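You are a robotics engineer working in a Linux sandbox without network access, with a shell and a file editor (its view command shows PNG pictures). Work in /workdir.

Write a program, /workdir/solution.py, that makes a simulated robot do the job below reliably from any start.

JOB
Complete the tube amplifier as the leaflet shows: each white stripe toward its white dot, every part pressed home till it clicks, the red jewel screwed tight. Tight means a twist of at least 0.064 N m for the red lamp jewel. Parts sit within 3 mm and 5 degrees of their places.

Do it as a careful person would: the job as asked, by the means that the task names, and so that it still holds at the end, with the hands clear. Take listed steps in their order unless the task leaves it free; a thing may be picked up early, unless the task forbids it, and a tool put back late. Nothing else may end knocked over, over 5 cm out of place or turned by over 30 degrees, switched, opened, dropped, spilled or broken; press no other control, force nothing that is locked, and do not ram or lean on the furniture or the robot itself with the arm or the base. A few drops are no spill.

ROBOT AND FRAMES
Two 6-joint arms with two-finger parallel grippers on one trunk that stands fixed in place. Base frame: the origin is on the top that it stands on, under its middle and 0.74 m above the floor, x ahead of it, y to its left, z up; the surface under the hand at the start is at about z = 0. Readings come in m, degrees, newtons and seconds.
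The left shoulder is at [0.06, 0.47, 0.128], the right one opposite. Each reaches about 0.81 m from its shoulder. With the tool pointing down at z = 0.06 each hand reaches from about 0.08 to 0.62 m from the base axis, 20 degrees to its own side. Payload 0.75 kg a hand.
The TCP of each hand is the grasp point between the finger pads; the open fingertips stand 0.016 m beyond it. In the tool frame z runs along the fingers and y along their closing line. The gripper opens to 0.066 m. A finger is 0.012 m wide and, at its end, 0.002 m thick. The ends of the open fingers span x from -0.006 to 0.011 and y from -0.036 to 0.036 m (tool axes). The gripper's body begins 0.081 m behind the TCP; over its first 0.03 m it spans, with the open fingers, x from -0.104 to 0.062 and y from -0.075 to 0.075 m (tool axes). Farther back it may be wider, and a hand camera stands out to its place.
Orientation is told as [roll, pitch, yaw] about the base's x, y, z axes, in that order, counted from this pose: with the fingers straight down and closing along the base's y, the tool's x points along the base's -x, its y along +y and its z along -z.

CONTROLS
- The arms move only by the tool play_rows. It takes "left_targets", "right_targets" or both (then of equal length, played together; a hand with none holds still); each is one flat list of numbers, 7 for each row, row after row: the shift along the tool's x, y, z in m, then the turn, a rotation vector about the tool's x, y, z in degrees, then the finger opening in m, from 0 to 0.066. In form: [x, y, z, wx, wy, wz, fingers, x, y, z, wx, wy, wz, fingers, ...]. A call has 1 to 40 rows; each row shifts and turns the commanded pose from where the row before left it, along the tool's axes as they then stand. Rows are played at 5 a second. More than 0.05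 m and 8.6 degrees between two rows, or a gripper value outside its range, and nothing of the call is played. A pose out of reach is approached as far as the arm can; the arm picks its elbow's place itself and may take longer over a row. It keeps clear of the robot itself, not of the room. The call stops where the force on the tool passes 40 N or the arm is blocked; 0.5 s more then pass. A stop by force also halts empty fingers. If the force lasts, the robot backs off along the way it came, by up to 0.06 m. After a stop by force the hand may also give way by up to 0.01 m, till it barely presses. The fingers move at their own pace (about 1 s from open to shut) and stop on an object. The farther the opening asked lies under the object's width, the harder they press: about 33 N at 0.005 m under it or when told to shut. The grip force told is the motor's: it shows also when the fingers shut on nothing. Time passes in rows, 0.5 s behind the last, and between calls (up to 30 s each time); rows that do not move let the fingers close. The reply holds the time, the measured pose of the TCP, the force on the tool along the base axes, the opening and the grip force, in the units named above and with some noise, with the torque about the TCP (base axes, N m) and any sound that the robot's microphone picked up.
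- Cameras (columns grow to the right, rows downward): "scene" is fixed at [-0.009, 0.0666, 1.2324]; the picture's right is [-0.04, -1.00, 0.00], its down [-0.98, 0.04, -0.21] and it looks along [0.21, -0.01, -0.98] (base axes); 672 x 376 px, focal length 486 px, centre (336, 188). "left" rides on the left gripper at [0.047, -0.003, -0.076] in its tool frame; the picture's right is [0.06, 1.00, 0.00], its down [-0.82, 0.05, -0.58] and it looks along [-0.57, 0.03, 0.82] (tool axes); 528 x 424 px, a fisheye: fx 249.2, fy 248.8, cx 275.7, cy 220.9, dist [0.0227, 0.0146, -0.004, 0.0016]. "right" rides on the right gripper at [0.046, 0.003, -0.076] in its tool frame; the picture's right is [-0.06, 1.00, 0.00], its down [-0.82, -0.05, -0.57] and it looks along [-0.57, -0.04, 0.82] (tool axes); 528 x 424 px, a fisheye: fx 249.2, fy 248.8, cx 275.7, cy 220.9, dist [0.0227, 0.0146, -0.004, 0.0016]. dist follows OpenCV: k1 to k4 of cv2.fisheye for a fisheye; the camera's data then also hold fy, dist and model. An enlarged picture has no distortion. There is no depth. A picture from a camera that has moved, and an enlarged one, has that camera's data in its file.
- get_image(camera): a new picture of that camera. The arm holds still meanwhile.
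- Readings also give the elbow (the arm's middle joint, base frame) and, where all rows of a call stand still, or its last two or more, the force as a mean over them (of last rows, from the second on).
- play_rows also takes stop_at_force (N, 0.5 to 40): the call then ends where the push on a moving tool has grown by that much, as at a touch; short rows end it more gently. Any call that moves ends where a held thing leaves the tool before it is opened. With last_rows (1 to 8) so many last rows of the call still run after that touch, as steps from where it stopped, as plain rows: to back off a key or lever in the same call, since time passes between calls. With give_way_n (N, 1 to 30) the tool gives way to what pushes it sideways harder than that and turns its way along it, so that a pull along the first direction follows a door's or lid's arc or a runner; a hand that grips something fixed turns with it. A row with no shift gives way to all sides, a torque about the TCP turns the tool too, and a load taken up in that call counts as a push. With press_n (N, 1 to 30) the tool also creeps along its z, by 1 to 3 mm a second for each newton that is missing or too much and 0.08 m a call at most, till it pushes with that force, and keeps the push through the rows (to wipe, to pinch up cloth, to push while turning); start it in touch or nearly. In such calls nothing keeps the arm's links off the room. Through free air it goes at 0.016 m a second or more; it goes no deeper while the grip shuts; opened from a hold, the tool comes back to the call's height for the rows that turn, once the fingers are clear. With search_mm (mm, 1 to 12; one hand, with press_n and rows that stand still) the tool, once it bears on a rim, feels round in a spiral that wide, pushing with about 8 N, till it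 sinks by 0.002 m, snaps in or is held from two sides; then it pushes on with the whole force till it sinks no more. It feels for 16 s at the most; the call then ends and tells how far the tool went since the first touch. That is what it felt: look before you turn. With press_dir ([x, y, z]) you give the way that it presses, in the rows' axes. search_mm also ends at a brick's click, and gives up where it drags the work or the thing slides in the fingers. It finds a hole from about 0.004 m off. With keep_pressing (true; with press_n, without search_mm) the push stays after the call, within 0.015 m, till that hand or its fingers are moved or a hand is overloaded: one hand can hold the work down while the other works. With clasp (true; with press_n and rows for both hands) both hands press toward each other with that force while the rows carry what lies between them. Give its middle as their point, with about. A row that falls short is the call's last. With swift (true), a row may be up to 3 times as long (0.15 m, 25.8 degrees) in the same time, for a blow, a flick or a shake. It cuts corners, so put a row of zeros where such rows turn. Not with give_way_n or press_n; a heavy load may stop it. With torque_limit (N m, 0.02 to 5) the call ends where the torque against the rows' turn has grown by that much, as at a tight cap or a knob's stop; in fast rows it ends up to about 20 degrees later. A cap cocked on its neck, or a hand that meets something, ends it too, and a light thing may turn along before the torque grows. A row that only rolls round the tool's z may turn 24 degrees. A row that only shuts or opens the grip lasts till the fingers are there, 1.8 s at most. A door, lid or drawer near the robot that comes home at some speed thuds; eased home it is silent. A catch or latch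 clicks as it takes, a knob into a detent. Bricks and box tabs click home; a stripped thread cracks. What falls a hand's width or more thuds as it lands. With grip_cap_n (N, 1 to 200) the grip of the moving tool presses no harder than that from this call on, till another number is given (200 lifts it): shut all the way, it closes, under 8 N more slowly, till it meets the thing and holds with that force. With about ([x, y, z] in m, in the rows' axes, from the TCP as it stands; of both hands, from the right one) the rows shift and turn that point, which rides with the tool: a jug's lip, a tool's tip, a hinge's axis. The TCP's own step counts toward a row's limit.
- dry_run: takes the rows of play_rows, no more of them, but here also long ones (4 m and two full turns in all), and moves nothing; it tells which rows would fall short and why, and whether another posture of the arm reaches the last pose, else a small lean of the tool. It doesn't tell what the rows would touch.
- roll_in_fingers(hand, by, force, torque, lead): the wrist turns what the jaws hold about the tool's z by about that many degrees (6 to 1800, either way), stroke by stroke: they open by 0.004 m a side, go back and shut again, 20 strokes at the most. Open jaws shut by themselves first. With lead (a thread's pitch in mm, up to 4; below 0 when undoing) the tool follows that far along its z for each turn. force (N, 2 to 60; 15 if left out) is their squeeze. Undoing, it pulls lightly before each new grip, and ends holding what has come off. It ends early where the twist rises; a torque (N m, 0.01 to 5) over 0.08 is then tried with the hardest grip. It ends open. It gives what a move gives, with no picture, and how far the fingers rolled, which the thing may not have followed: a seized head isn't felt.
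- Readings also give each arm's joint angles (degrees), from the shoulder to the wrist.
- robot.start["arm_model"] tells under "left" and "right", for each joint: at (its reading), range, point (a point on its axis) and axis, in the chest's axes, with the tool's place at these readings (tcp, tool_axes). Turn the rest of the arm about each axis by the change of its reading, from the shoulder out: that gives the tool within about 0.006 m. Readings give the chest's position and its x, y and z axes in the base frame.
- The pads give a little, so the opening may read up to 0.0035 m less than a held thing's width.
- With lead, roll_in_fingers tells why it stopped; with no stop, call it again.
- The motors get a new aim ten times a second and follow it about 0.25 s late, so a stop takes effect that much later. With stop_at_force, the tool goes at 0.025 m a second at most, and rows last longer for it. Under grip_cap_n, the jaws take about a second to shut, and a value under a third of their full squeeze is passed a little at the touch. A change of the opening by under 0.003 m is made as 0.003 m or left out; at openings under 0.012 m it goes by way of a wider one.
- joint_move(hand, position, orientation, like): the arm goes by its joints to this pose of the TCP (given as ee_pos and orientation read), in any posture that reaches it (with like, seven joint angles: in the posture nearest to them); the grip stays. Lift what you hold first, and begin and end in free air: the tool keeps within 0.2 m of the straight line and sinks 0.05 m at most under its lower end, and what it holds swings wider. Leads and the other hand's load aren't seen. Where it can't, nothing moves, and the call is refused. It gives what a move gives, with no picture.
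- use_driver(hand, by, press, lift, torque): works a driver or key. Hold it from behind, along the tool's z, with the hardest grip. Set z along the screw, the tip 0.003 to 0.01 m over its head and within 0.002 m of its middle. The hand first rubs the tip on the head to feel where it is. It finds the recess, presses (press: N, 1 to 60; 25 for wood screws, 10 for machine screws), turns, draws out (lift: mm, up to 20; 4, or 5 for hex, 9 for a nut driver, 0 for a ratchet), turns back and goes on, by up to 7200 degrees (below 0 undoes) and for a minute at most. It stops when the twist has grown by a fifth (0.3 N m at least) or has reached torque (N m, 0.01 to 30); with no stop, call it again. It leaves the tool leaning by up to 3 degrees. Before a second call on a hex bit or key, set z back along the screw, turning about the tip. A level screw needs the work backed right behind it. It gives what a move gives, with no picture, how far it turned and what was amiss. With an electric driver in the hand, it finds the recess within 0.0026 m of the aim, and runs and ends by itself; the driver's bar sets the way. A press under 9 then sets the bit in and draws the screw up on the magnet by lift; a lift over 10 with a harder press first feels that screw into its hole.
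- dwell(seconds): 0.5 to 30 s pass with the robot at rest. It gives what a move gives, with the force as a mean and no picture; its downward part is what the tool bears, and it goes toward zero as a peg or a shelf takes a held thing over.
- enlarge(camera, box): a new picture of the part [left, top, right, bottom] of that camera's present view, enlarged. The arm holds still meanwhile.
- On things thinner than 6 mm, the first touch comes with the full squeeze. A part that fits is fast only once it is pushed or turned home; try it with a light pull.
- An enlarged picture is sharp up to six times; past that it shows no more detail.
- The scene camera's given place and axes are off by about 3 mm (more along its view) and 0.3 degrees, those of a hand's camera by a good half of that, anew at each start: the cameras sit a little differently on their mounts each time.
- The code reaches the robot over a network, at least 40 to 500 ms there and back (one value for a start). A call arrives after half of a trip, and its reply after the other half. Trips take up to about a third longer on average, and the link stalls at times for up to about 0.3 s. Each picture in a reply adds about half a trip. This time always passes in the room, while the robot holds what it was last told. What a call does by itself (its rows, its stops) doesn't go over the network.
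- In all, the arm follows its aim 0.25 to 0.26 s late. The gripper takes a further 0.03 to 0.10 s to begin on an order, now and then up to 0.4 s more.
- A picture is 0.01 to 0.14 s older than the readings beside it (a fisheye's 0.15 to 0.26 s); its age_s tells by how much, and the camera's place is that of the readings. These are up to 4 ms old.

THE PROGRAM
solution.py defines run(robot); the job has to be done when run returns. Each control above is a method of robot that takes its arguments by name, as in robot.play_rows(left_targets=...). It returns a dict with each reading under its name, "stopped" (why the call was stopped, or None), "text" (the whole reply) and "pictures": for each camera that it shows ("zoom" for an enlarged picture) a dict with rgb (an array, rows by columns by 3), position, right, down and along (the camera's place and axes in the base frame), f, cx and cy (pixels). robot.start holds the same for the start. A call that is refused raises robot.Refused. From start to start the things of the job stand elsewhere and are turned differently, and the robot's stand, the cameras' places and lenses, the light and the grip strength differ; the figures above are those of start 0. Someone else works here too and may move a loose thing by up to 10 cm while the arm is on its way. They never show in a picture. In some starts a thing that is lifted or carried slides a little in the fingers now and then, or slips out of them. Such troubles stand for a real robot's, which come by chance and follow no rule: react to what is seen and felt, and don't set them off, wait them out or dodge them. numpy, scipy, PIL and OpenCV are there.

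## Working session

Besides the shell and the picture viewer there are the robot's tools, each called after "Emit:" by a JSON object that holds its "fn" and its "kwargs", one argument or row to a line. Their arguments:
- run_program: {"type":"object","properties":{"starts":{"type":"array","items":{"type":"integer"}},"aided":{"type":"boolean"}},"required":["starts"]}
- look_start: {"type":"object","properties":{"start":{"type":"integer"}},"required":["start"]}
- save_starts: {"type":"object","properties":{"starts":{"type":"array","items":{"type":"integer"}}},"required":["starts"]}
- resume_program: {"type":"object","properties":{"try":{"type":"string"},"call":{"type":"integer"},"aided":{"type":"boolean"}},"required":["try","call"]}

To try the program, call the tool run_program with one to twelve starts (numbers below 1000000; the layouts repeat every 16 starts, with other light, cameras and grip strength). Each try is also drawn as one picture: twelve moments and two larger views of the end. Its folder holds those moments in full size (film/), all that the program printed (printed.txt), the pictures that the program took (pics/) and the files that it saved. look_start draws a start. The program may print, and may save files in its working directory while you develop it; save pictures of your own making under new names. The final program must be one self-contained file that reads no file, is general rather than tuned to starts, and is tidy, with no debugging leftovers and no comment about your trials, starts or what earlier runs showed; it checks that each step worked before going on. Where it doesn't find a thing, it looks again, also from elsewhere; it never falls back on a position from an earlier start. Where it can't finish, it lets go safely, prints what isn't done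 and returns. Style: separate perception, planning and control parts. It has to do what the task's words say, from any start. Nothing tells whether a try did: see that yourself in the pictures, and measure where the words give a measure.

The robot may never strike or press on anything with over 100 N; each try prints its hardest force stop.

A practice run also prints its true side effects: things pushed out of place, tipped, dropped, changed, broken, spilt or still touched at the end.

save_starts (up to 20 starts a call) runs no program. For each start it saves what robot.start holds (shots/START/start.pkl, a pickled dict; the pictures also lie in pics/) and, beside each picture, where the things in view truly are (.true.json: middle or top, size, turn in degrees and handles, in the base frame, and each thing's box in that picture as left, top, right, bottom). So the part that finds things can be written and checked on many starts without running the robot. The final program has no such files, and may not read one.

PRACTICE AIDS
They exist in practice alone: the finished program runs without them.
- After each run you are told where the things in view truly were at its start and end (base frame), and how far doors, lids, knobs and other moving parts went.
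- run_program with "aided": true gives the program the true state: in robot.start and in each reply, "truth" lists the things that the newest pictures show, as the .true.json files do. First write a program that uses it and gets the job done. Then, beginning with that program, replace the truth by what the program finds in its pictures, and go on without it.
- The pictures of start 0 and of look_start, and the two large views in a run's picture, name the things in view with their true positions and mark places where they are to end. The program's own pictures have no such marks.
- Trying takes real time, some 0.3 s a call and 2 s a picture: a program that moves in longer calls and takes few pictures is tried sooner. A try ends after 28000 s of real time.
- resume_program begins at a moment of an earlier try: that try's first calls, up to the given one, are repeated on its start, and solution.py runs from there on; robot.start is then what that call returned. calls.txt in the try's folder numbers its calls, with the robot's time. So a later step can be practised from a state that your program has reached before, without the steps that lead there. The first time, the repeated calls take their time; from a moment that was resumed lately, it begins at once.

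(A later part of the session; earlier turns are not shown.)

```bash
cd /workdir; cat src/s9_steps.py
```

```text
# ======================================================================================
# Control: the steps of the assembly
# ======================================================================================

ATTEMPTS, PECKS, GOOD_SEATING, POOR_SEATING = 14, 7, 3.0, 5.0
HARDEST_PUSH, STROKES, STALLS, SCREWING_GRIP, FULL_GRIP = 36, 36, 4, 20, 200


class Assembler:
    """Takes the parts home one by one, and checks each step."""

    def __init__(self, cell, observer):
        self.cell, self.observer, self.scene, self.planner = cell, observer, cell.scene, cell.planner
        self.heard, self.done, self.lost_at, self.searches = cell.heard, set(), None, 0

    def left_to_do(self):
        return [seat for seat in SEATS if seat not in self.done]

    def seat_for(self, part):
        return next(seat for seat in self.left_to_do() + SEATS if seat.kind is part.kind)

    def holder(self):
        return next((arm for arm in self.cell.arms if arm.held), None)

    def clicked(self):
        """Whether more has snapped in than popped out in this attempt."""
        return self.heard["snap"] > self.heard["pop"]

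    def came_loose(self):
        return self.heard["pop"] > 0 and not self.clicked()

    def assemble(self):
        """Fill the seats in their order, starting over where a step fails."""
        attempts = Counter()
        while self.left_to_do():
            seat = self.left_to_do()[0]
            attempts[seat] += 1
            if attempts[seat] > ATTEMPTS:
                raise Failed(f"{seat.name}: given up after {ATTEMPTS} attempts")
            self.heard.clear()
            try:
                self.prepare(seat, attempts[seat])
                if not self.heard["pop"]:
                    self.fill(seat)
            except (Failed, self.cell.robot.Refused) as error:
                print(f"{seat.name}: {error}")
                if isinstance(error, Lost):
                    self.lost_at = error.place
            if seat.kind is SHIELD and self.came_loose():
                self.free_tube_under(seat)

    def prepare(self, seat, attempt):
        """Look for what was lost, and clear the hands and the seat of what does not belong there. When
        attempts keep failing, look all over the table, look for the chassis anew, or give up the grasp."""
        if self.lost_at is not None:
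            area, self.lost_at = area_round(self.lost_at, 0.14), None
            self.observer.survey(area if attempt % 2 == 0 else TABLE_AREA)
        if attempt % 3 == 0:
            self.observer.follow_chassis(next(arm for arm in self.cell.arms if not arm.held))
        needed = None if seat in self.scene.seated else seat.kind
        holder = self.holder()
        if holder and (holder.held.kind is not needed or self.scene.in_the_way(seat) or attempt % 5 == 0):
            self.put_down(holder)
        for part in self.scene.in_the_way(seat):
            arm = self.take(self.seat_for(part), [part])
            if part.kind is not needed or self.scene.in_the_way(seat):
                self.put_down(arm)

    def fill(self, seat):
        if seat not in self.scene.seated:
            self.insert(self.regrasp_for(self.holder() or self.take(seat), seat), seat)
        if seat.kind is JEWEL:
            self.screw_tight(seat)
        elif not self.clicked():
            self.press_on_top(seat)
        self.done.add(seat)

    def unseat(self, seat):
        """Count the seat's part as a loose one again."""
        self.scene.loose.append(replace(self.scene.seated.pop(seat), score=1.0, lift=seat.entry + HOVER))
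        self.done.discard(seat)

    def free_tube_under(self, seat):
        """A shield has pried its tube loose. So it must come off, and the tube must be pressed home again."""
        self.done -= {tube for tube in SEATS if tube.kind is SMALL_TUBE and pose_gap(tube.pose, seat.pose)[0] < 0.01}
        if seat in self.scene.seated:
            self.unseat(seat)

    def clear_hands(self):
        """Set down what is still held, and take both arms away from the work."""
        for arm in self.cell.arms:
            for _ in range(3):
                with suppress(Failed, self.cell.robot.Refused):
                    if arm.held:
                        self.put_down(arm)
                    self.cell.park(arm)

    # ---- picking up

    def choose(self, seat, parts):
        """The move to take the one of the parts that suits the seat best, and that part; or None."""
        for tight in (False, True):
            moves = [(self.planner.pick(arm, part, seat, tight), part) for part in parts for arm in self.cell.arms]
            rated = [(move.cost + 3 * part.count_in(self.scene.letdowns) - 10 * min(part.score, SURE_SCORE), move, part)
                     for move, part in moves if move]
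            if rated:
                return min(rated, key=lambda item: item[0])[1:]
        return None

    def get_at(self, parts):
        """Set aside a neighbour that may keep the hands from the parts. Or else, by turns, look over the
        table anew and drag a part into the open."""
        for part in self.scene.neighbours(parts):
            if self.choose(self.seat_for(part), [part]):
                self.put_down(self.take(self.seat_for(part), [part]))
                return
        self.searches += 1
        if self.searches % 2 or not any(map(self.drag_clear, parts)):
            self.observer.survey(swing=(12, -12, 6, -6, 0)[self.searches % 5])

    def drag_clear(self, part):
        """Pull a part away from what it lies against, and look where it then is. Tells whether there was room."""
        plan = self.planner.drag(part)
        if plan:
            move, shift = plan
            self.touch_down(move, 0.1 * part.kind.width)
            move.arm.wipe(shift)
            move.arm.glide(shifted(move.arm.pose(), 0.04 * UP), free=False)
            self.observer.survey(area_round(part.middle, 0.1))
        return bool(plan)

    def touch_down(self, move, proud):
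        """Lower the fingertips onto a part whose top may stand so much proud of the move's pose."""
        self.cell.make_way(move.arm, move.pose)
        move.arm.set_fingers(move.opening)
        self.cell.travel(move.arm, shifted(move.pose, (proud + 0.02) * UP))
        move.arm.poise(shifted(move.pose, (proud + 0.006) * UP), 3)
        move.arm.sink(move.pose)

    def take(self, seat, parts=None):
        """Pick up a loose part for the seat and return the arm that holds it."""
        parts = parts or [part for part in self.scene.loose if part.kind is seat.kind]
        choice = self.choose(seat, parts)
        if choice is None:
            self.get_at(parts)
            raise Failed(f"no {seat.kind.name} was seen where a hand can take it")
        move, part = choice
        try:
            move = self.approach(move, part, seat)
            self.close_on(move.arm, part, move.pose)
        except Failed:
            self.scene.letdowns.append(copy(part))
            self.planner.failed_moves.append(move)
            raise
        self.scene.loose.remove(part)
        self.lift(move.arm, part.lift)
        if part.lift < APPROACH:
            move.arm.glide(backed_off(move.pose, APPROACH))
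        return move.arm

    def approach(self, move, part, seat):
        """Go to a loose part and look at it from close by. Returns the move as it then should be."""
        arm = move.arm
        for _ in range(2):
            self.cell.make_way(arm, move.pose, backed_off(move.pose, APPROACH))
            arm.set_fingers(move.opening)
            self.cell.travel(arm, backed_off(move.pose, APPROACH))
            if not self.observer.confirm(arm, part):
                raise Lost(f"the {part.kind.name} is not where it was seen", part.middle)
            move = self.planner.pick(arm, part, seat) or self.planner.pick(arm, part, seat, tight=True) or move
            shift, turn = pose_gap(backed_off(move.pose, APPROACH), arm.pose())
            if shift < 0.02 and turn < rad(16):
                break
        else:
            self.cell.travel(arm, backed_off(move.pose, APPROACH))
        arm.set_fingers(move.opening)
        return move

    @staticmethod
    def close_on(arm, part, pose):
        """Slide the open fingers round a part and shut them."""
        arm.glide(backed_off(pose, 0.035))
        arm.settle(backed_off(pose, 0.035), 1.5 * MM, 2)
        arm.glide(backed_off(pose, 0.003), 0.008, free=False)
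        if arm.miss(backed_off(pose, 0.003)) < 6 * MM and not arm.bears():
            arm.glide(pose, free=False)
            arm.settle(pose, 3 * MM)
        opening = arm.opening
        if arm.bears():
            arm.relax(opening)
        if arm.miss(pose) < 4.5 * MM:
            arm.set_fingers(0.0)
            if arm.grips(part.kind):
                arm.hold(part)
                arm.grip = centred_in_fingers(part.kind, arm.grip)
                return
        arm.set_fingers(opening)
        arm.glide(backed_off(pose, APPROACH))
        raise Lost(f"the fingers did not get round the {part.kind.name}", part.middle)

    def lift(self, arm, height):
        """Raise the held part straight up. What sticks is pulled harder and harder, and at last let go."""
        start = arm.pose()
        arm.glide(shifted(start, 0.009 * UP), free=False)
        for _ in range(14):
            if arm.height_over(start) > 0.003:
                arm.glide(shifted(start, UP * max(height, 0.012)), 0.007, free=False)
                return
            if arm.push() < -HARDEST_PUSH or arm.lean(-3, arm.pose())["stopped"]:
                break
        arm.relax(open_for(arm.held.kind, 0.01))
        self.scene.loose.append(self.let_go(arm, arm.opening, APPROACH))
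        raise Failed("the part does not come free")

    # ---- changing the grasp

    def regrasp_for(self, arm, seat):
        """Pass the part on or set it down till a hand holds it so that it can go home."""
        for _ in range(5):
            move = self.planner.seating(arm, seat)
            if move and move.cost < GOOD_SEATING:
                return arm
            moves = self.planner.handover(arm, seat)
            if move and move.cost < (moves[0].cost if moves else POOR_SEATING):
                return arm
            if moves:
                arm = self.hand_over(*moves)
            else:
                self.put_down(arm)
                arm = self.take(seat)
        raise Failed(f"no way was found to hold the {seat.kind.name} for its seat")

    def hand_over(self, give, take):
        """Pass the held part to the other hand. Returns the arm that then holds it."""
        giver, taker = give.arm, take.arm
        grasp = inverse(give.pose @ giver.grip) @ take.pose
        self.cell.make_way(giver, give.pose)
        self.cell.travel(giver, give.pose)
        taker.set_fingers(take.opening)
        before = giver.carried().pose
        self.cell.travel(taker, backed_off(before @ grasp, APPROACH))
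        seen = self.observer.measure_held(giver)
        if pointing(seen) @ pointing(before) < 0.9:
            return giver
        unrolled = frame(axes_from(pointing(seen), axes(before)[:, 0]), place(seen))
        try:
            self.close_on(taker, replace(giver.held, pose=seen), unrolled @ grasp)
        except Lost as error:
            raise Failed(error) from error
        self.let_go(giver, open_for(giver.held.kind), APPROACH)
        self.observer.measure_held(taker)
        return taker

    def put_down(self, arm):
        move = self.planner.put_down(arm)
        if move is None:
            raise Failed(f"there is no free place for the {arm.held.kind.name}")
        self.cell.make_way(arm, move.pose)
        self.cell.travel(arm, shifted(move.pose, 0.03 * UP))
        arm.glide(shifted(move.pose, -0.001 * UP), 0.006, free=False)
        self.scene.loose.append(replace(arm.carried(), lift=Part.lift))
        self.let_go(arm, move.opening, APPROACH)

    @staticmethod
    def let_go(arm, opening, distance):
        part, arm.held = arm.carried(), None
        arm.set_fingers(opening)
        arm.glide(backed_off(arm.pose(), distance), 0.008, free=False)
        return part

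    # ---- seating

    def watch(self, arm, part):
        """Bring the other hand's camera to where it sees the part at this arm's fingers."""
        spotter = self.cell.other(arm)
        view = self.planner.watch(spotter, part)
        if view is None:
            raise Failed("the other hand cannot get a view of the seat")
        spotter.set_fingers(WIDE_OPEN)
        self.cell.travel(spotter, view.pose)

    def line_up(self, arm, seat):
        """Hold the part over its seat, upright and with the stripe toward the dot. Tells whether the
        grasp allows that."""
        part, watched = arm.held, False
        for _ in range(8):
            move = self.planner.seating(arm, seat)
            if move is None:
                return False
            arm.carried().roll_to(arm.pose() @ inverse(move.pose) @ seat.pose)
            arm.hold(part)
            hover = shifted(move.pose, UP * (seat.entry + HOVER))
            if arm.miss(hover) > 0.01:
                if not watched:
                    self.cell.make_way(arm, hover)
                self.cell.travel(arm, hover)
            arm.settle(hover, 1.5 * MM, 2)
            if not watched or self.cell.parked(self.cell.other(arm)):
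                self.watch(arm, arm.carried())
                watched = True
            before = arm.grip
            self.observer.measure_held(arm)
            shift, turn = pose_gap(before, arm.grip)
            if (part.stripe_seen or part.kind.stripe is None) and shift < 4 * MM and turn < rad(12):
                return True
        raise Failed(f"the stripe of the {part.kind.name} was not found")

    def insert(self, arm, seat):
        """Take the held part home and let go of it. If it does not go in, it is drawn out again."""
        if not self.line_up(arm, seat):
            arm = self.regrasp_for(arm, seat)
            if not self.line_up(arm, seat):
                raise Failed(f"the {seat.kind.name} cannot go home in this grasp")
        home, opening = seat.pose @ inverse(arm.grip), open_for(seat.kind, 0.01)
        try:
            self.feel_in(arm, seat, home)
            self.press(arm, seat.push, home)
            if self.came_loose() or not (self.clicked() or seat.kind.stands):
                raise Failed(f"the {seat.kind.name} did not click home")
        except Failed:
            if arm.held:
                arm.relax(0.0)
                self.lift(arm, seat.entry + HOVER - arm.height_over(home))
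            raise
        fall = max(arm.height_over(home) - 0.004, 0.0)
        part = self.scene.seated[seat] = replace(arm.carried(), pose=shifted(arm.carried().pose, -fall * UP))
        if seat.push:
            arm.relax(0.0 if seat.kind.short else opening)
        self.let_go(arm, opening, 0.045 + fall)
        self.check(arm, seat)
        if self.came_loose():
            raise Failed(f"the {part.kind.name} came loose again")

    def feel_in(self, arm, seat, home):
        """Lower the part gently till it rests deep in its seat. Where it is caught higher up, it is
        raised and tried again a little to the side."""
        for peck in range(PECKS):
            aim = shifted(home, seat.play * np.sqrt(max(peck - 1, 0) / (PECKS - 2)) * level_directions(2.4 * peck))
            arm.poise(shifted(aim, UP * (seat.entry + 0.004)), 8)
            arm.sink(aim)
            if arm.height_over(aim) < seat.deep or self.heard["pop"]:
                return
        raise Failed(f"the {seat.kind.name} did not go into its seat")

    def press(self, arm, limit, home):
        """Bear down harder and harder till something is heard, the push is at its limit or the grip slips."""
        last = arm.pose()
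        for _ in range(14):
            if self.heard or arm.push() > limit - 1 or arm.height_over(home) < -0.004:
                break
            since, last = last, arm.pose()
            if arm.lean(np.clip(0.8 * (limit - arm.push()), 2, 4), since)["stopped"]:
                break

    def press_on_top(self, seat):
        """Press a part that stands in its seat home with the fingertips."""
        move = self.planner.top_press(seat)
        if move is None:
            raise Failed(f"there is no room to press the {seat.kind.name}")
        arm, proud = move.arm, place(self.scene.seated[seat].pose)[2] - place(seat.pose)[2]
        self.touch_down(move, proud)
        if arm.height_over(move.pose) < proud + 0.003:
            self.press(arm, HARDEST_PUSH, move.pose)
        arm.glide(shifted(move.pose, 0.03 * UP), free=False)
        if not self.heard["snap"]:
            self.unseat(seat)
        if not self.clicked():
            raise Failed(f"the {seat.kind.name} did not click home")

    def check(self, arm, seat):
        """See that the part that was just let go stands in its seat, with its stripe toward the dot."""
        part, leeway = self.scene.seated[seat], 3 * MM if self.clicked() else min(seat.deep, 9 * MM)
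        for _ in range(2):
            score = self.observer.measure_at_rest(part, arm)
            if not part.stripe_seen:
                part.roll_to(seat.pose)
            shift, turn = pose_gap(part.pose, seat.pose)
            if score > 0.25 and shift < leeway and turn < rad(6 if seat.kind is JEWEL else 4):
                return
        self.unseat(seat)
        raise Failed(f"the {part.kind.name} does not sit right")

    # ---- screwing

    def screw_tight(self, seat):
        """Turn the jewel stroke by stroke till it is down and stands up to the twist several times running."""
        plan = self.planner.stroke(seat)
        if plan is None:
            raise Failed("there is no room to turn the jewel")
        (arm, poses), opening = plan, open_for(seat.kind, 0.01)
        self.cell.make_way(arm, *poses)
        arm.set_fingers(opening)
        self.cell.travel(arm, backed_off(poses[0], 0.03))
        arm.limit_grip(SCREWING_GRIP)
        try:
            stalls = 0
            for _ in range(STROKES):
                stalls = stalls + 1 if self.stroke(arm, seat, poses, opening) else 0
                if stalls == STALLS:
                    break
        finally:
            arm.set_fingers(opening)
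            arm.limit_grip(FULL_GRIP)
            arm.glide(backed_off(arm.pose(), 0.045), 0.008, free=False)
        jewel = self.scene.seated[seat]
        jewel.pose = seat.pose
        self.watch(arm, jewel)
        self.observer.measure_at_rest(jewel, arm)
        if stalls < STALLS or place(jewel.pose)[2] > place(seat.pose)[2] + 1.5 * MM:
            raise Failed("the jewel is not tight yet")

    @staticmethod
    def stroke(arm, seat, poses, opening):
        """Grip, turn and let go. Tells whether the twist stopped the turn."""
        if arm.adrift:
            arm.anchor()
        arm.glide(poses[0], 0.008, free=False)
        arm.settle(poses[0], 1.5 * MM, 2)
        arm.set_fingers(0.0)
        if not arm.grips(seat.kind):
            raise Failed(f"the fingers did not get round the {seat.kind.name}")
        reply = arm.follow(arm.kin.joints_for(poses[1:]), free=False, torque_limit=2 * JEWEL_TWIST)
        arm.set_fingers(opening)
        return "torque" in (reply["stopped"] or "")


def run(robot):
    cell = Cell(robot)
    observer = Observer(cell)
    assembler = Assembler(cell, observer)
    try:
        for arm in cell.arms:
            observer.calibrate(arm)
        observer.first_survey()
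        assembler.assemble()
    except (Failed, robot.Refused) as error:
        print(error)
    assembler.clear_hands()
    missing = [seat.name for seat in assembler.left_to_do()]
    print("Not done: " + ", ".join(missing) if missing else "The amplifier is complete.")
```

```bash
cd /workdir; cat src/s7_arm.py src/s8_observe.py
```

```text
# ======================================================================================
# Control: one arm
# ======================================================================================

COMPLIANCE = np.array([0.105, 0.105, 0.1, 0.7, 0.5, 0.7])  # degrees for each N m
FRICTION_LAG = np.array([0.27, 0.65, 0.45, 0.25, 0.3, 0.35])
NEAR_ENOUGH = np.array([0.025, 0.025, 0.03, 0.07, 0.05, 0.15])
LEAN_GAIN, WIND_UP, TOUCH = 2.3, 0.005, 4.0
CHASSIS_GUESS = (0.35, 0.03)


class Lost(Failed):
    """A part is not where it was taken to be; `place` is where it was last."""

    def __init__(self, message, last_place):
        super().__init__(message)
        self.place = last_place


def sounds_in(reply):
    lines = [line for line in reply["text"].splitlines() if line.startswith("heard")]
    return re.findall(r"snap|pop|crack", " ".join(lines))


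def cut_short(reply):
    return bool(reply["stopped"]) or "out of reach" in reply["text"]


class Arm:
    """Moves one arm to true poses in spite of its sag, friction and joint errors."""

    def __init__(self, robot, name, readings, heard):
        self.robot, self.name, self.readings, self.heard = robot, name, readings, heard
        shoulder = np.add(readings["arm_model"][name]["point"][1], readings["chest position"])
        mount = inverse(self.read_pose()) @ picture_pose(readings["pictures"][name])
        self.kin = Kinematics(name, shoulder, mount, CHASSIS_GUESS)
        self.lens = View(readings["pictures"][name], np.eye(4))
        self.trim, self.opening, self.held, self.grip = np.zeros(6), WIDE_OPEN, None, None
        self.command, self.adrift, self.at_rest = self.resting_command(), True, False

    # ---- state

    def value(self, key):
        return self.readings[f"{self.name}_{key}"]

    def read_pose(self):
        turn = Rotation.from_euler("xyz", self.value("orientation"), degrees=True).as_matrix()
        return frame(turn @ TOOL_DOWN, self.value("ee_pos"))

    def joints(self):
        coarse, fine = np.delete(self.value("joint angles"), 2), self.kin.backward(self.read_pose())
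        return fine if np.abs(fine - coarse).max() < 0.5 else coarse

    def pose(self):
        return self.kin.correction(self.joints()) @ self.read_pose()

    def gap(self):
        return round(float(self.value("finger_gap")), 3)

    def grips(self, kind):
        return -4.5 * MM < self.gap() - kind.width < 3.5 * MM

    def hold(self, part):
        """Note that the part, at its present pose, rides with the tool."""
        self.held, self.grip = part, inverse(self.pose()) @ part.pose

    def carried(self):
        self.held.pose = self.pose() @ self.grip
        return self.held

    def cargo(self):
        return part_balls(self.held.kind, self.grip) if self.held else np.zeros((0, 4))

    def balls(self):
        return np.r_[hand_balls(self.gap()), self.cargo()]

    def solids(self, loaded=True):
        load = self.carried().solids() if loaded and self.held else []
        return arm_solids(self.kin, self.joints(), self.gap()) + load

    # ---- talking to the robot

    def call(self, control, **arguments):
        reply = getattr(self.robot, control)(**arguments)
        self.readings.update(reply)
        self.heard.update(sounds_in(reply))
        self.at_rest = False
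        if cut_short(reply):
            self.command, self.adrift = self.resting_command(), True
        if self.held and self.opening == 0 and self.gap() < 0.6 * self.held.kind.width:
            part, self.held = self.carried(), None
            raise Lost(f"the {part.kind.name} slipped out of the fingers", part.middle)
        return reply

    def play(self, commands, **options):
        """Play commanded poses as rows."""
        for first in range(0, len(commands), 40):
            rows = []
            for command in commands[first:first + 40]:
                step = inverse(self.command) @ command
                rows += [*place(step), *np.degrees(rot_vector(axes(step))), self.opening]
                self.command = command
            reply = self.call("play_rows", **{self.name + "_targets": [float(v) for v in rows]}, **options)
            if cut_short(reply):
                break
        return reply

    def anchor(self):
        """Make the commanded pose known exactly again."""
        command = self.resting_command()
        angles = Rotation.from_matrix(axes(command) @ TOOL_DOWN).as_euler("xyz", degrees=True)
        reply = self.call("joint_move", hand=self.name, position=place(command).tolist(),
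                          orientation=angles.tolist(), like=np.insert(self.joints(), 2, 0).tolist())
        if not cut_short(reply):
            self.command, self.adrift = command, False

    def set_fingers(self, opening):
        self.opening = opening
        for _ in range(3):
            if self.value("finger_force") > 5 if opening == 0 else abs(self.gap() - opening) < 0.0035:
                return
            self.play([self.command])

    def limit_grip(self, force):
        self.play([self.command], grip_cap_n=force)

    # ---- moving

    def aim(self, joints):
        """The commanded joint angles at which the arm hangs at these readings."""
        return joints - COMPLIANCE * self.kin.gravity_torques(joints) + self.trim

    def resting_command(self):
        return self.kin.forward(self.aim(self.joints()))

    def commands_through(self, aims):
        """Commanded poses that lead through commanded joint angles, linear in the joints."""
        here, commands = self.kin.backward(self.command), []
        for goal in aims:
            count = int(np.abs(goal - here).max() / 20) + 1
            while True:
                poses = np.r_[[commands[-1] if commands else self.command],
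                              self.kin.forward(np.linspace(here, goal, count + 1)[1:])]
                shifts, turns = pose_gap(poses[:-1], poses[1:])
                excess = max(shifts.max() / 0.045, turns.max() / rad(8.3))
                if excess <= 1:
                    break
                count = max(count + 1, int(count * excess))
            here, commands = goal, commands + list(poses[1:])
        return commands

    def follow(self, waypoints, free=True, **options):
        """Go through joint readings, leading each joint by its friction. In free air, what is
        left over at the end corrects the next moves."""
        aims, reached = [], self.joints()
        for joints in waypoints:
            way = np.sign(joints - reached) * (np.abs(joints - reached) > NEAR_ENOUGH)
            aims.append(self.aim(joints) + FRICTION_LAG * way)
            reached = np.where(way, joints, reached)
        reply = self.play(self.commands_through(aims), **options)
        if reply["stopped"] and free:
            raise Failed(f"the {self.name} arm was stopped: {reply['stopped']}")
        if free and not cut_short(reply):
            self.trim = np.clip(self.trim + 0.3 * np.abs(way) * (reached - self.joints()), -0.8, 0.8)
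        return reply

    def glide(self, pose, step=0.012, free=True):
        """Go to a pose in a straight line."""
        joints = self.kin.joints_for(straight_line(self.pose(), pose, step))
        if self.kin.room(joints).min() < -4 or np.abs(np.diff(np.r_[[self.joints()], joints], axis=0)).max() > 40:
            raise Failed(f"the {self.name} arm cannot go straight on")
        return self.follow(joints, free)

    def miss(self, pose):
        """How far the fingertips and the ends of the held part are from where this pose puts them."""
        points = np.r_[[[0, 0.015, FINGER_TIP], [0, -0.015, FINGER_TIP]], self.cargo()[:, :3]]
        return length(transform(self.pose(), points) - transform(pose, points)).max()

    def settle(self, pose, tolerance, tries=4):
        """Creep up on a nearby pose; every move ends a little differently."""
        for _ in range(tries):
            if self.miss(pose) > tolerance and not self.bears():
                self.glide(pose)

    def height_over(self, pose):
        return place(self.pose())[2] - place(pose)[2]

    # ---- feeling and pressing

    def foot_error(self, pose):
        """Where the held part's foot, or else the fingertips, are against where this pose puts them."""
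        foot = place(self.grip) if self.held else PAD + UP * FINGER_TIP
        return transform(self.pose(), foot) - transform(pose, foot)

    def poise(self, pose, tries):
        """Come down to a pose from just above it, again and again till the foot is right over its place."""
        for attempt in range(tries):
            self.glide(shifted(pose, 0.007 * UP), free=False)
            self.glide(pose, free=False)
            error = self.foot_error(pose)
            if length(error * [1, 1, 0.15]) < (0.45 + 0.05 * attempt) * MM:
                return
            self.command, self.adrift = shifted(self.command, 0.4 * error), True

    def sink(self, pose):
        """Creep on down toward a pose till the tool touches something. Creeping has none of a move's
        scatter, and it is steered so that the foot stays over its place."""
        while True:
            start = self.pose()
            goal = self.kin.joints_for(shifted(start, -self.foot_error(pose) * [1, 1, 0] - 0.015 * UP))
            aim = self.kin.backward(self.command) + self.aim(goal) - self.aim(self.joints())
            way = unit(place(inverse(self.command) @ self.kin.forward(aim)))
            self.play([self.command] * 5, press_n=TOUCH, press_dir=way.tolist())
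            sunk = -self.height_over(start)
            touches = sunk < 0.4 * MM
            self.command, self.adrift = self.command @ frame(position=way * (WIND_UP if touches else sunk)), True
            if touches or self.height_over(pose) < -0.004:
                return

    def lean(self, force, since):
        """Bear down with about this many newtons more, without pushing to the side, and make up for
        what has given way since the tool had that pose."""
        joints = self.joints()
        given = self.kin.joints_for(shifted(self.pose(), self.height_over(since) * UP)) - joints
        levers = (place(self.kin.true_pose(joints + 0.01 * np.eye(6))) - place(self.kin.true_pose(joints))) / rad(0.01)
        aim = self.kin.backward(self.command) + 0.8 * given - LEAN_GAIN * COMPLIANCE * force * levers[:, 2]
        return self.play(self.commands_through([aim]))

    def wipe(self, shift):
        """Slide along, bearing lightly on what the fingertips touch."""
        poses = straight_line(self.pose(), shifted(self.pose(), shift), 0.003)
        self.follow(self.kin.joints_for(poses), free=False, press_n=TOUCH)
        self.adrift = True

    def push(self):
        return self.value("force")[2]

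    def bears(self):
        return self.push() > 2 * TOUCH

    def relax(self, opening):
        """Stop bearing on anything. The fingers go to the opening meanwhile, lest they pry what they hold."""
        self.opening = opening
        self.play(self.commands_through([self.aim(self.joints())]))

    # ---- pictures

    def picture(self, box=None):
        if not self.at_rest:
            self.call("dwell", seconds=0.5)
            self.at_rest = True
        if box is None:
            picture = self.robot.get_image(camera=self.name)["pictures"][self.name]
        else:
            picture = self.robot.enlarge(camera=self.name, box=[int(v) for v in box])["pictures"]["zoom"]
        return View(picture, self.kin.camera_pose(self.joints(), picture_pose(picture)))

    def eye(self):
        return place(self.pose() @ self.kin.camera_in_tool())

    def close_up(self, points, margin=12):
        """An enlarged picture that takes in the given points."""
        pixels = self.lens.project(points, self.pose() @ self.kin.camera_in_tool())
        half = np.clip(np.ptp(pixels, axis=0).max() / 2 + margin, 44, 150)
        middle = np.clip((pixels.min(0) + pixels.max(0)) / 2, half, self.lens.size - half)
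        return self.picture([*(middle - half), *(middle + half)])


# ======================================================================================
# Control: both arms in the scene
# ======================================================================================

class Cell:
    """Takes the arms from place to place without touching anything."""

    def __init__(self, robot):
        readings, self.heard = dict(robot.start), Counter()
        self.robot, self.arms = robot, [Arm(robot, name, readings, self.heard) for name in SIDES]
        self.scene = Scene([TABLE] + BEYOND_TABLE + CHASSIS + FITTINGS + BOARD)
        self.planner = Planner(self.scene, self.arms)
        self.other = self.planner.other

    def travel_to_joints(self, arm, goal):
        """Go to joint angles, with the other arm making way if need be."""
        for _ in range(3):
            if arm.adrift:
                with suppress(self.robot.Refused):
                    arm.anchor()
            route = self.planner.path(arm, goal)
            if route is None and not self.parked(self.other(arm)) and goal is not PARKED:
                self.park(self.other(arm))
                route = self.planner.path(arm, goal)
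            if route is None:
                raise Failed(f"there is no free way for the {arm.name} arm")
            arm.follow(np.repeat(route, 2, 0)[:-1])
            if np.abs(arm.joints() - goal).max() < 2.5:
                return
            arm.adrift = True
        raise Failed(f"the {arm.name} arm does not get to its place")

    def travel(self, arm, pose):
        self.travel_to_joints(arm, arm.kin.joints_for(pose))

    @staticmethod
    def parked(arm):
        return np.abs(arm.joints() - PARKED).max() < 3

    def park(self, arm):
        if not self.parked(arm):
            self.travel_to_joints(arm, PARKED)

    def make_way(self, arm, *poses):
        """Park the other arm if it stands near where this one is to go."""
        other = self.other(arm)
        if self.planner.gaps(arm, np.stack(poses)[None], arm.balls(), other.solids())[0] < 0.025:
            self.park(other)


# ======================================================================================
# Control: moving the cameras to see
# ======================================================================================

# Views of the chassis: the hand's yaw, tilt and lean in degrees, its distance, and the y it looks at.
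CALIBRATION_VIEWS = [(0, -15, 0, 0.24, 0.08), (50, -10, 0, 0.22, 0.1), (100, -25, 10, 0.24, 0.03),
                     (-40, -10, 25, 0.24, 0.1), (40, -35, -25, 0.26, 0.08), (0, 15, 0, 0.22, 0.12),
                     (90, -55, 0, 0.27, 0.0), (20, -50, 20, 0.24, -0.02)]
# Arcs round the shoulder from which the table is surveyed: radius, the hand's tilt and yaw, headings.
SURVEY_ARCS = [(0.18, 0, 0, (-50, 0, 48, 95)), (0.31, 0, 0, (88, 55, 15, -25)),
               (0.41, 3, 0, (-5, 22, 50, 76)), (0.54, 20, 168, (68, 47, 26))]
SURVEY_WINDOW, SURVEY_BOXES = np.array([[106, 0], [446, 170]]), [(106, 0, 276, 170), (276, 0, 446, 170)]
STEREO_STEP = 0.035 * Y_AXIS
ENOUGH_MARKS, BETWEEN_ARMS = 110, 1.5 * MM


def calibration_poses(kin):
    for yaw, tilt, lean, distance, y in CALIBRATION_VIEWS:
        rotation = rot_z(kin.side * rad(yaw)) @ rot_y(rad(tilt)) @ rot_x(kin.side * rad(lean)) @ TOOL_DOWN
        eye = [-0.03, -kin.side * y, DECK] - rotation @ [-0.3, 0, 0.95] * distance
        yield frame(rotation, eye - rotation @ place(kin.mount))


def survey_poses(kin, swing):
    for radius, tilt, yaw, headings in SURVEY_ARCS:
        for heading in headings:
            turn = rot_z(kin.side * rad(heading + swing))
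            rotation = turn @ rot_y(-rad(tilt)) @ rot_z(kin.side * rad(yaw)) @ TOOL_DOWN
            eye = kin.true_shoulder * [1, 1, 0] + turn @ [radius, 0, 0.35]
            yield frame(rotation, eye - rotation @ place(kin.mount))


def area_round(point, reach):
    return np.clip([point[:2] - reach, point[:2] + reach], *TABLE_AREA)


def centred_in_fingers(kind, grip):
    """The pose in the tool frame that a part takes when the flat pads shut on it."""
    axis, middle = pointing(grip) * [1, 0, 1], transform(grip, kind.middle) * [1, 0, 1]
    rotation = axes_from(axis, axes(grip)[:, 0])
    return frame(rotation, middle - rotation @ kind.middle)


class Observer:
    """Takes pictures and keeps the scene up to date."""

    def __init__(self, cell):
        self.cell, self.scene, self.planner = cell, cell.scene, cell.planner

    def calibrate(self, arm):
        """Find the chassis, and fit the arm's errors to views of it from several sides."""
        kin = arm.kin
        self.cell.park(self.cell.other(arm))
        for y in (0.16, 0.06, 0.22):
            self.cell.travel(arm, frame(TOOL_DOWN, (-0.08, -kin.side * y, 0.27)))
            if self.sight_chassis(arm, (0.1, 0.22), rad(np.arange(-16, 17, 4)), 6):
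                break
        else:
            raise Failed("the chassis was not found")
        for pose in calibration_poses(kin):
            if self.planner.can_stand(arm, pose):
                with suppress(Failed):
                    self.cell.travel(arm, pose)
                    self.sight_chassis(arm, (0.016, 0.016), rad([-3, 0, 3]), 2)
        self.cell.park(arm)
        if len(kin.sightings) < 5:
            raise Failed("the chassis showed in too few pictures")

    @staticmethod
    def sight_chassis(arm, reach, turns, count):
        view = arm.picture()
        pose, weights, met = find_chassis(view, reach, turns, count, ANY_WAY)
        if met >= ENOUGH_MARKS:
            arm.kin.learn(arm.joints(), view.read_pose, pose, weights)
        return met >= ENOUGH_MARKS

    def follow_chassis(self, arm):
        """Allow for the board having slid on the table."""
        self.cell.park(self.cell.other(arm))
        slides = []
        for pose in calibration_poses(arm.kin):
            if len(slides) < 3 and self.planner.can_stand(arm, pose):
                self.cell.travel(arm, pose)
                view = arm.picture()
                view.blinds = self.scene.on_deck() + arm.solids()[:2]
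                seen, _, met = find_chassis(view, (0.024, 0.024), rad([-4, -2, 0, 2, 4]), 4, LEVEL_ONLY)
                if met >= ENOUGH_MARKS / 3:
                    slide = seen @ inverse(view.pose)
                    slides.append([*transform(slide, DECK_MIDDLE)[:2], rot_vector(axes(slide))[2]])
        if len(slides) == 3:
            x, y, turn = np.median(slides, 0)
            for each in self.cell.arms:
                each.kin.allow_for(frame(rot_z(turn), (x, y, 0)))

    # ---- the table

    def tour(self, area, swing):
        """Take each arm in turn to the places from which the area shows."""
        spots = np.c_[grid(*np.linspace(*area, 4).T * 0.6 + area.mean(0)[:, None] * 0.4), np.zeros(16)]
        for arm in self.cell.arms:
            self.cell.park(arm)
        for arm in self.cell.arms:
            for pose in survey_poses(arm.kin, swing):
                pixels = arm.lens.project(spots, pose @ arm.kin.mount)
                useful = area is TABLE_AREA or within(SURVEY_WINDOW, pixels).any()
                if useful and self.planner.can_stand(arm, pose):
                    with suppress(Failed):
                        self.cell.travel(arm, pose)
                        yield arm
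            self.cell.park(arm)

    def first_survey(self):
        """Find the parts, and whatever else stands on the table."""
        self.scene.obstacles = stand_solids([arm.kin for arm in self.cell.arms])
        views, votes = [], 0
        for arm in self.tour(TABLE_AREA, 0):
            views += [arm.picture(box) for box in SURVEY_BOXES]
            first = arm.picture()
            way = 1 if self.planner.can_stand(arm, arm.pose() @ frame(position=STEREO_STEP)) else -1
            arm.play([arm.command @ frame(position=way * STEREO_STEP)])
            votes = votes + filled_voxels(*[first, arm.picture()][::way])
        self.scene.obstacles += find_obstacles(votes, self.scene.solids())
        self.list_parts(views, TABLE_AREA)

    def survey(self, area=TABLE_AREA, swing=0):
        self.list_parts([arm.picture(box) for arm in self.tour(area, swing) for box in SURVEY_BOXES], area)

    def list_parts(self, views, area):
        scene = self.scene
        scene.loose = [part for part in scene.loose if not within(area, part.middle)]
        elsewhere = scene.parts() + [arm.held for arm in self.cell.arms if arm.held]
        wanted = KIT - Counter(part.kind for part in elsewhere)
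        for view in views:
            view.blinds = scene.on_deck()
        doubted = [part for part in scene.letdowns if part.score < SURE_SCORE]
        for part in find_parts(views, wanted, scene.solids(tight=True), area, doubted):
            part.pose = come_to_rest(part, views_of(part.middle, views))
            part.note_stripe(views_of(part.middle, views))
            scene.loose.append(part)

    # ---- single parts

    def close_up(self, arm, part, slack=0.0):
        """A picture of the part that knows what stands in front of it."""
        corners = np.concatenate([solid.corners for solid in part.solids()])
        view = arm.close_up(corners)
        blinds = self.scene.solids(part) + [s for each in self.cell.arms for s in each.solids(loaded=False)]
        view.blinds = [solid for solid in solids_between(blinds, corners, view.eye)
                       if solid.distance(np.stack([view.eye, part.middle])).min() > 0.002
                       and solid.high[2] > corners[:, 2].min() + 0.003]
        view.slack = slack
        return view

    def confirm(self, arm, part):
        """Check from close by that a loose part lies where it was seen, or has only rolled a little, and
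        refine its pose."""
        views, sideways = [self.close_up(arm, part)], np.cross(pointing(part.pose), UP)
        guesses = [shifted(end, roll * MM * sideways) for roll in (0, -6, 6, -12, 12)
                   for end in (part.pose, end_for_end(part.kind, part.pose))]
        spread = doubt(np.eye(3), (1.5, 1.5, 10), (5, 5, 0.7))
        score, pose = best_fit(part.kind, guesses, views, 4 * MM, spread, shape_score)
        moved = max(length(transform(pose, part.kind.middle) - part.middle) - 2 * MM, 0)
        part.score = score - 16 * moved
        if part.score < 0.36 - 0.03 * min(part.count_in(self.scene.letdowns), 3):
            return False
        if moved > 2 * MM:
            part.stripe_seen, part.unseen = False, np.ones(len(ROLLS))
        part.pose = pose
        part.pose = come_to_rest(part, views)
        part.note_stripe(views)
        return True

    def measure_held(self, arm):
        """Find how the held part sits in the fingers. Returns its pose as the other hand sees it."""
        arm.grip = centred_in_fingers(arm.held.kind, arm.grip)
        part = arm.carried()
        views = [self.close_up(arm, part), self.close_up(self.cell.other(arm), part, BETWEEN_ARMS)]
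        tool = arm.pose()
        spread = doubt(axes(tool), (1.0, 3 if part.kind.short else 8, 1.0), (4, 0.6, 4))
        guesses = [part.pose, end_for_end(part.kind, part.pose)]
        score, pose = best_fit(part.kind, guesses, views, 4 * MM, spread, shape_score)
        if score < SURE_SCORE or surprise(part.kind, pose, part.pose, spread) > 1:
            guesses += [tool @ frame(rot_y(turn), (x, 0, z)) @ arm.grip
                        for turn, x, z in grid(rad([-20, -8, 0, 8, 20]), (-0.005, 0.005), (-0.003, 0.008))]
            score, pose = best_fit(part.kind, guesses, views, 5 * MM, spread, shape_score)
        if score < 0.25:
            raise Failed(f"the {part.kind.name} does not show clearly in the fingers")
        part.pose = pose
        part.note_stripe(views)
        arm.hold(part)
        return as_seen_in(views[1], part.kind, part.pose)

    def measure_at_rest(self, part, arm):
        """Refine the pose of a part that was just let go. Returns how well it showed."""
        views = [self.close_up(arm, part), self.close_up(self.cell.other(arm), part, BETWEEN_ARMS)]
        score, part.pose = best_fit(part.kind, [part.pose], views, 3 * MM, score=shape_score)
        part.note_stripe(views)
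        return score
```

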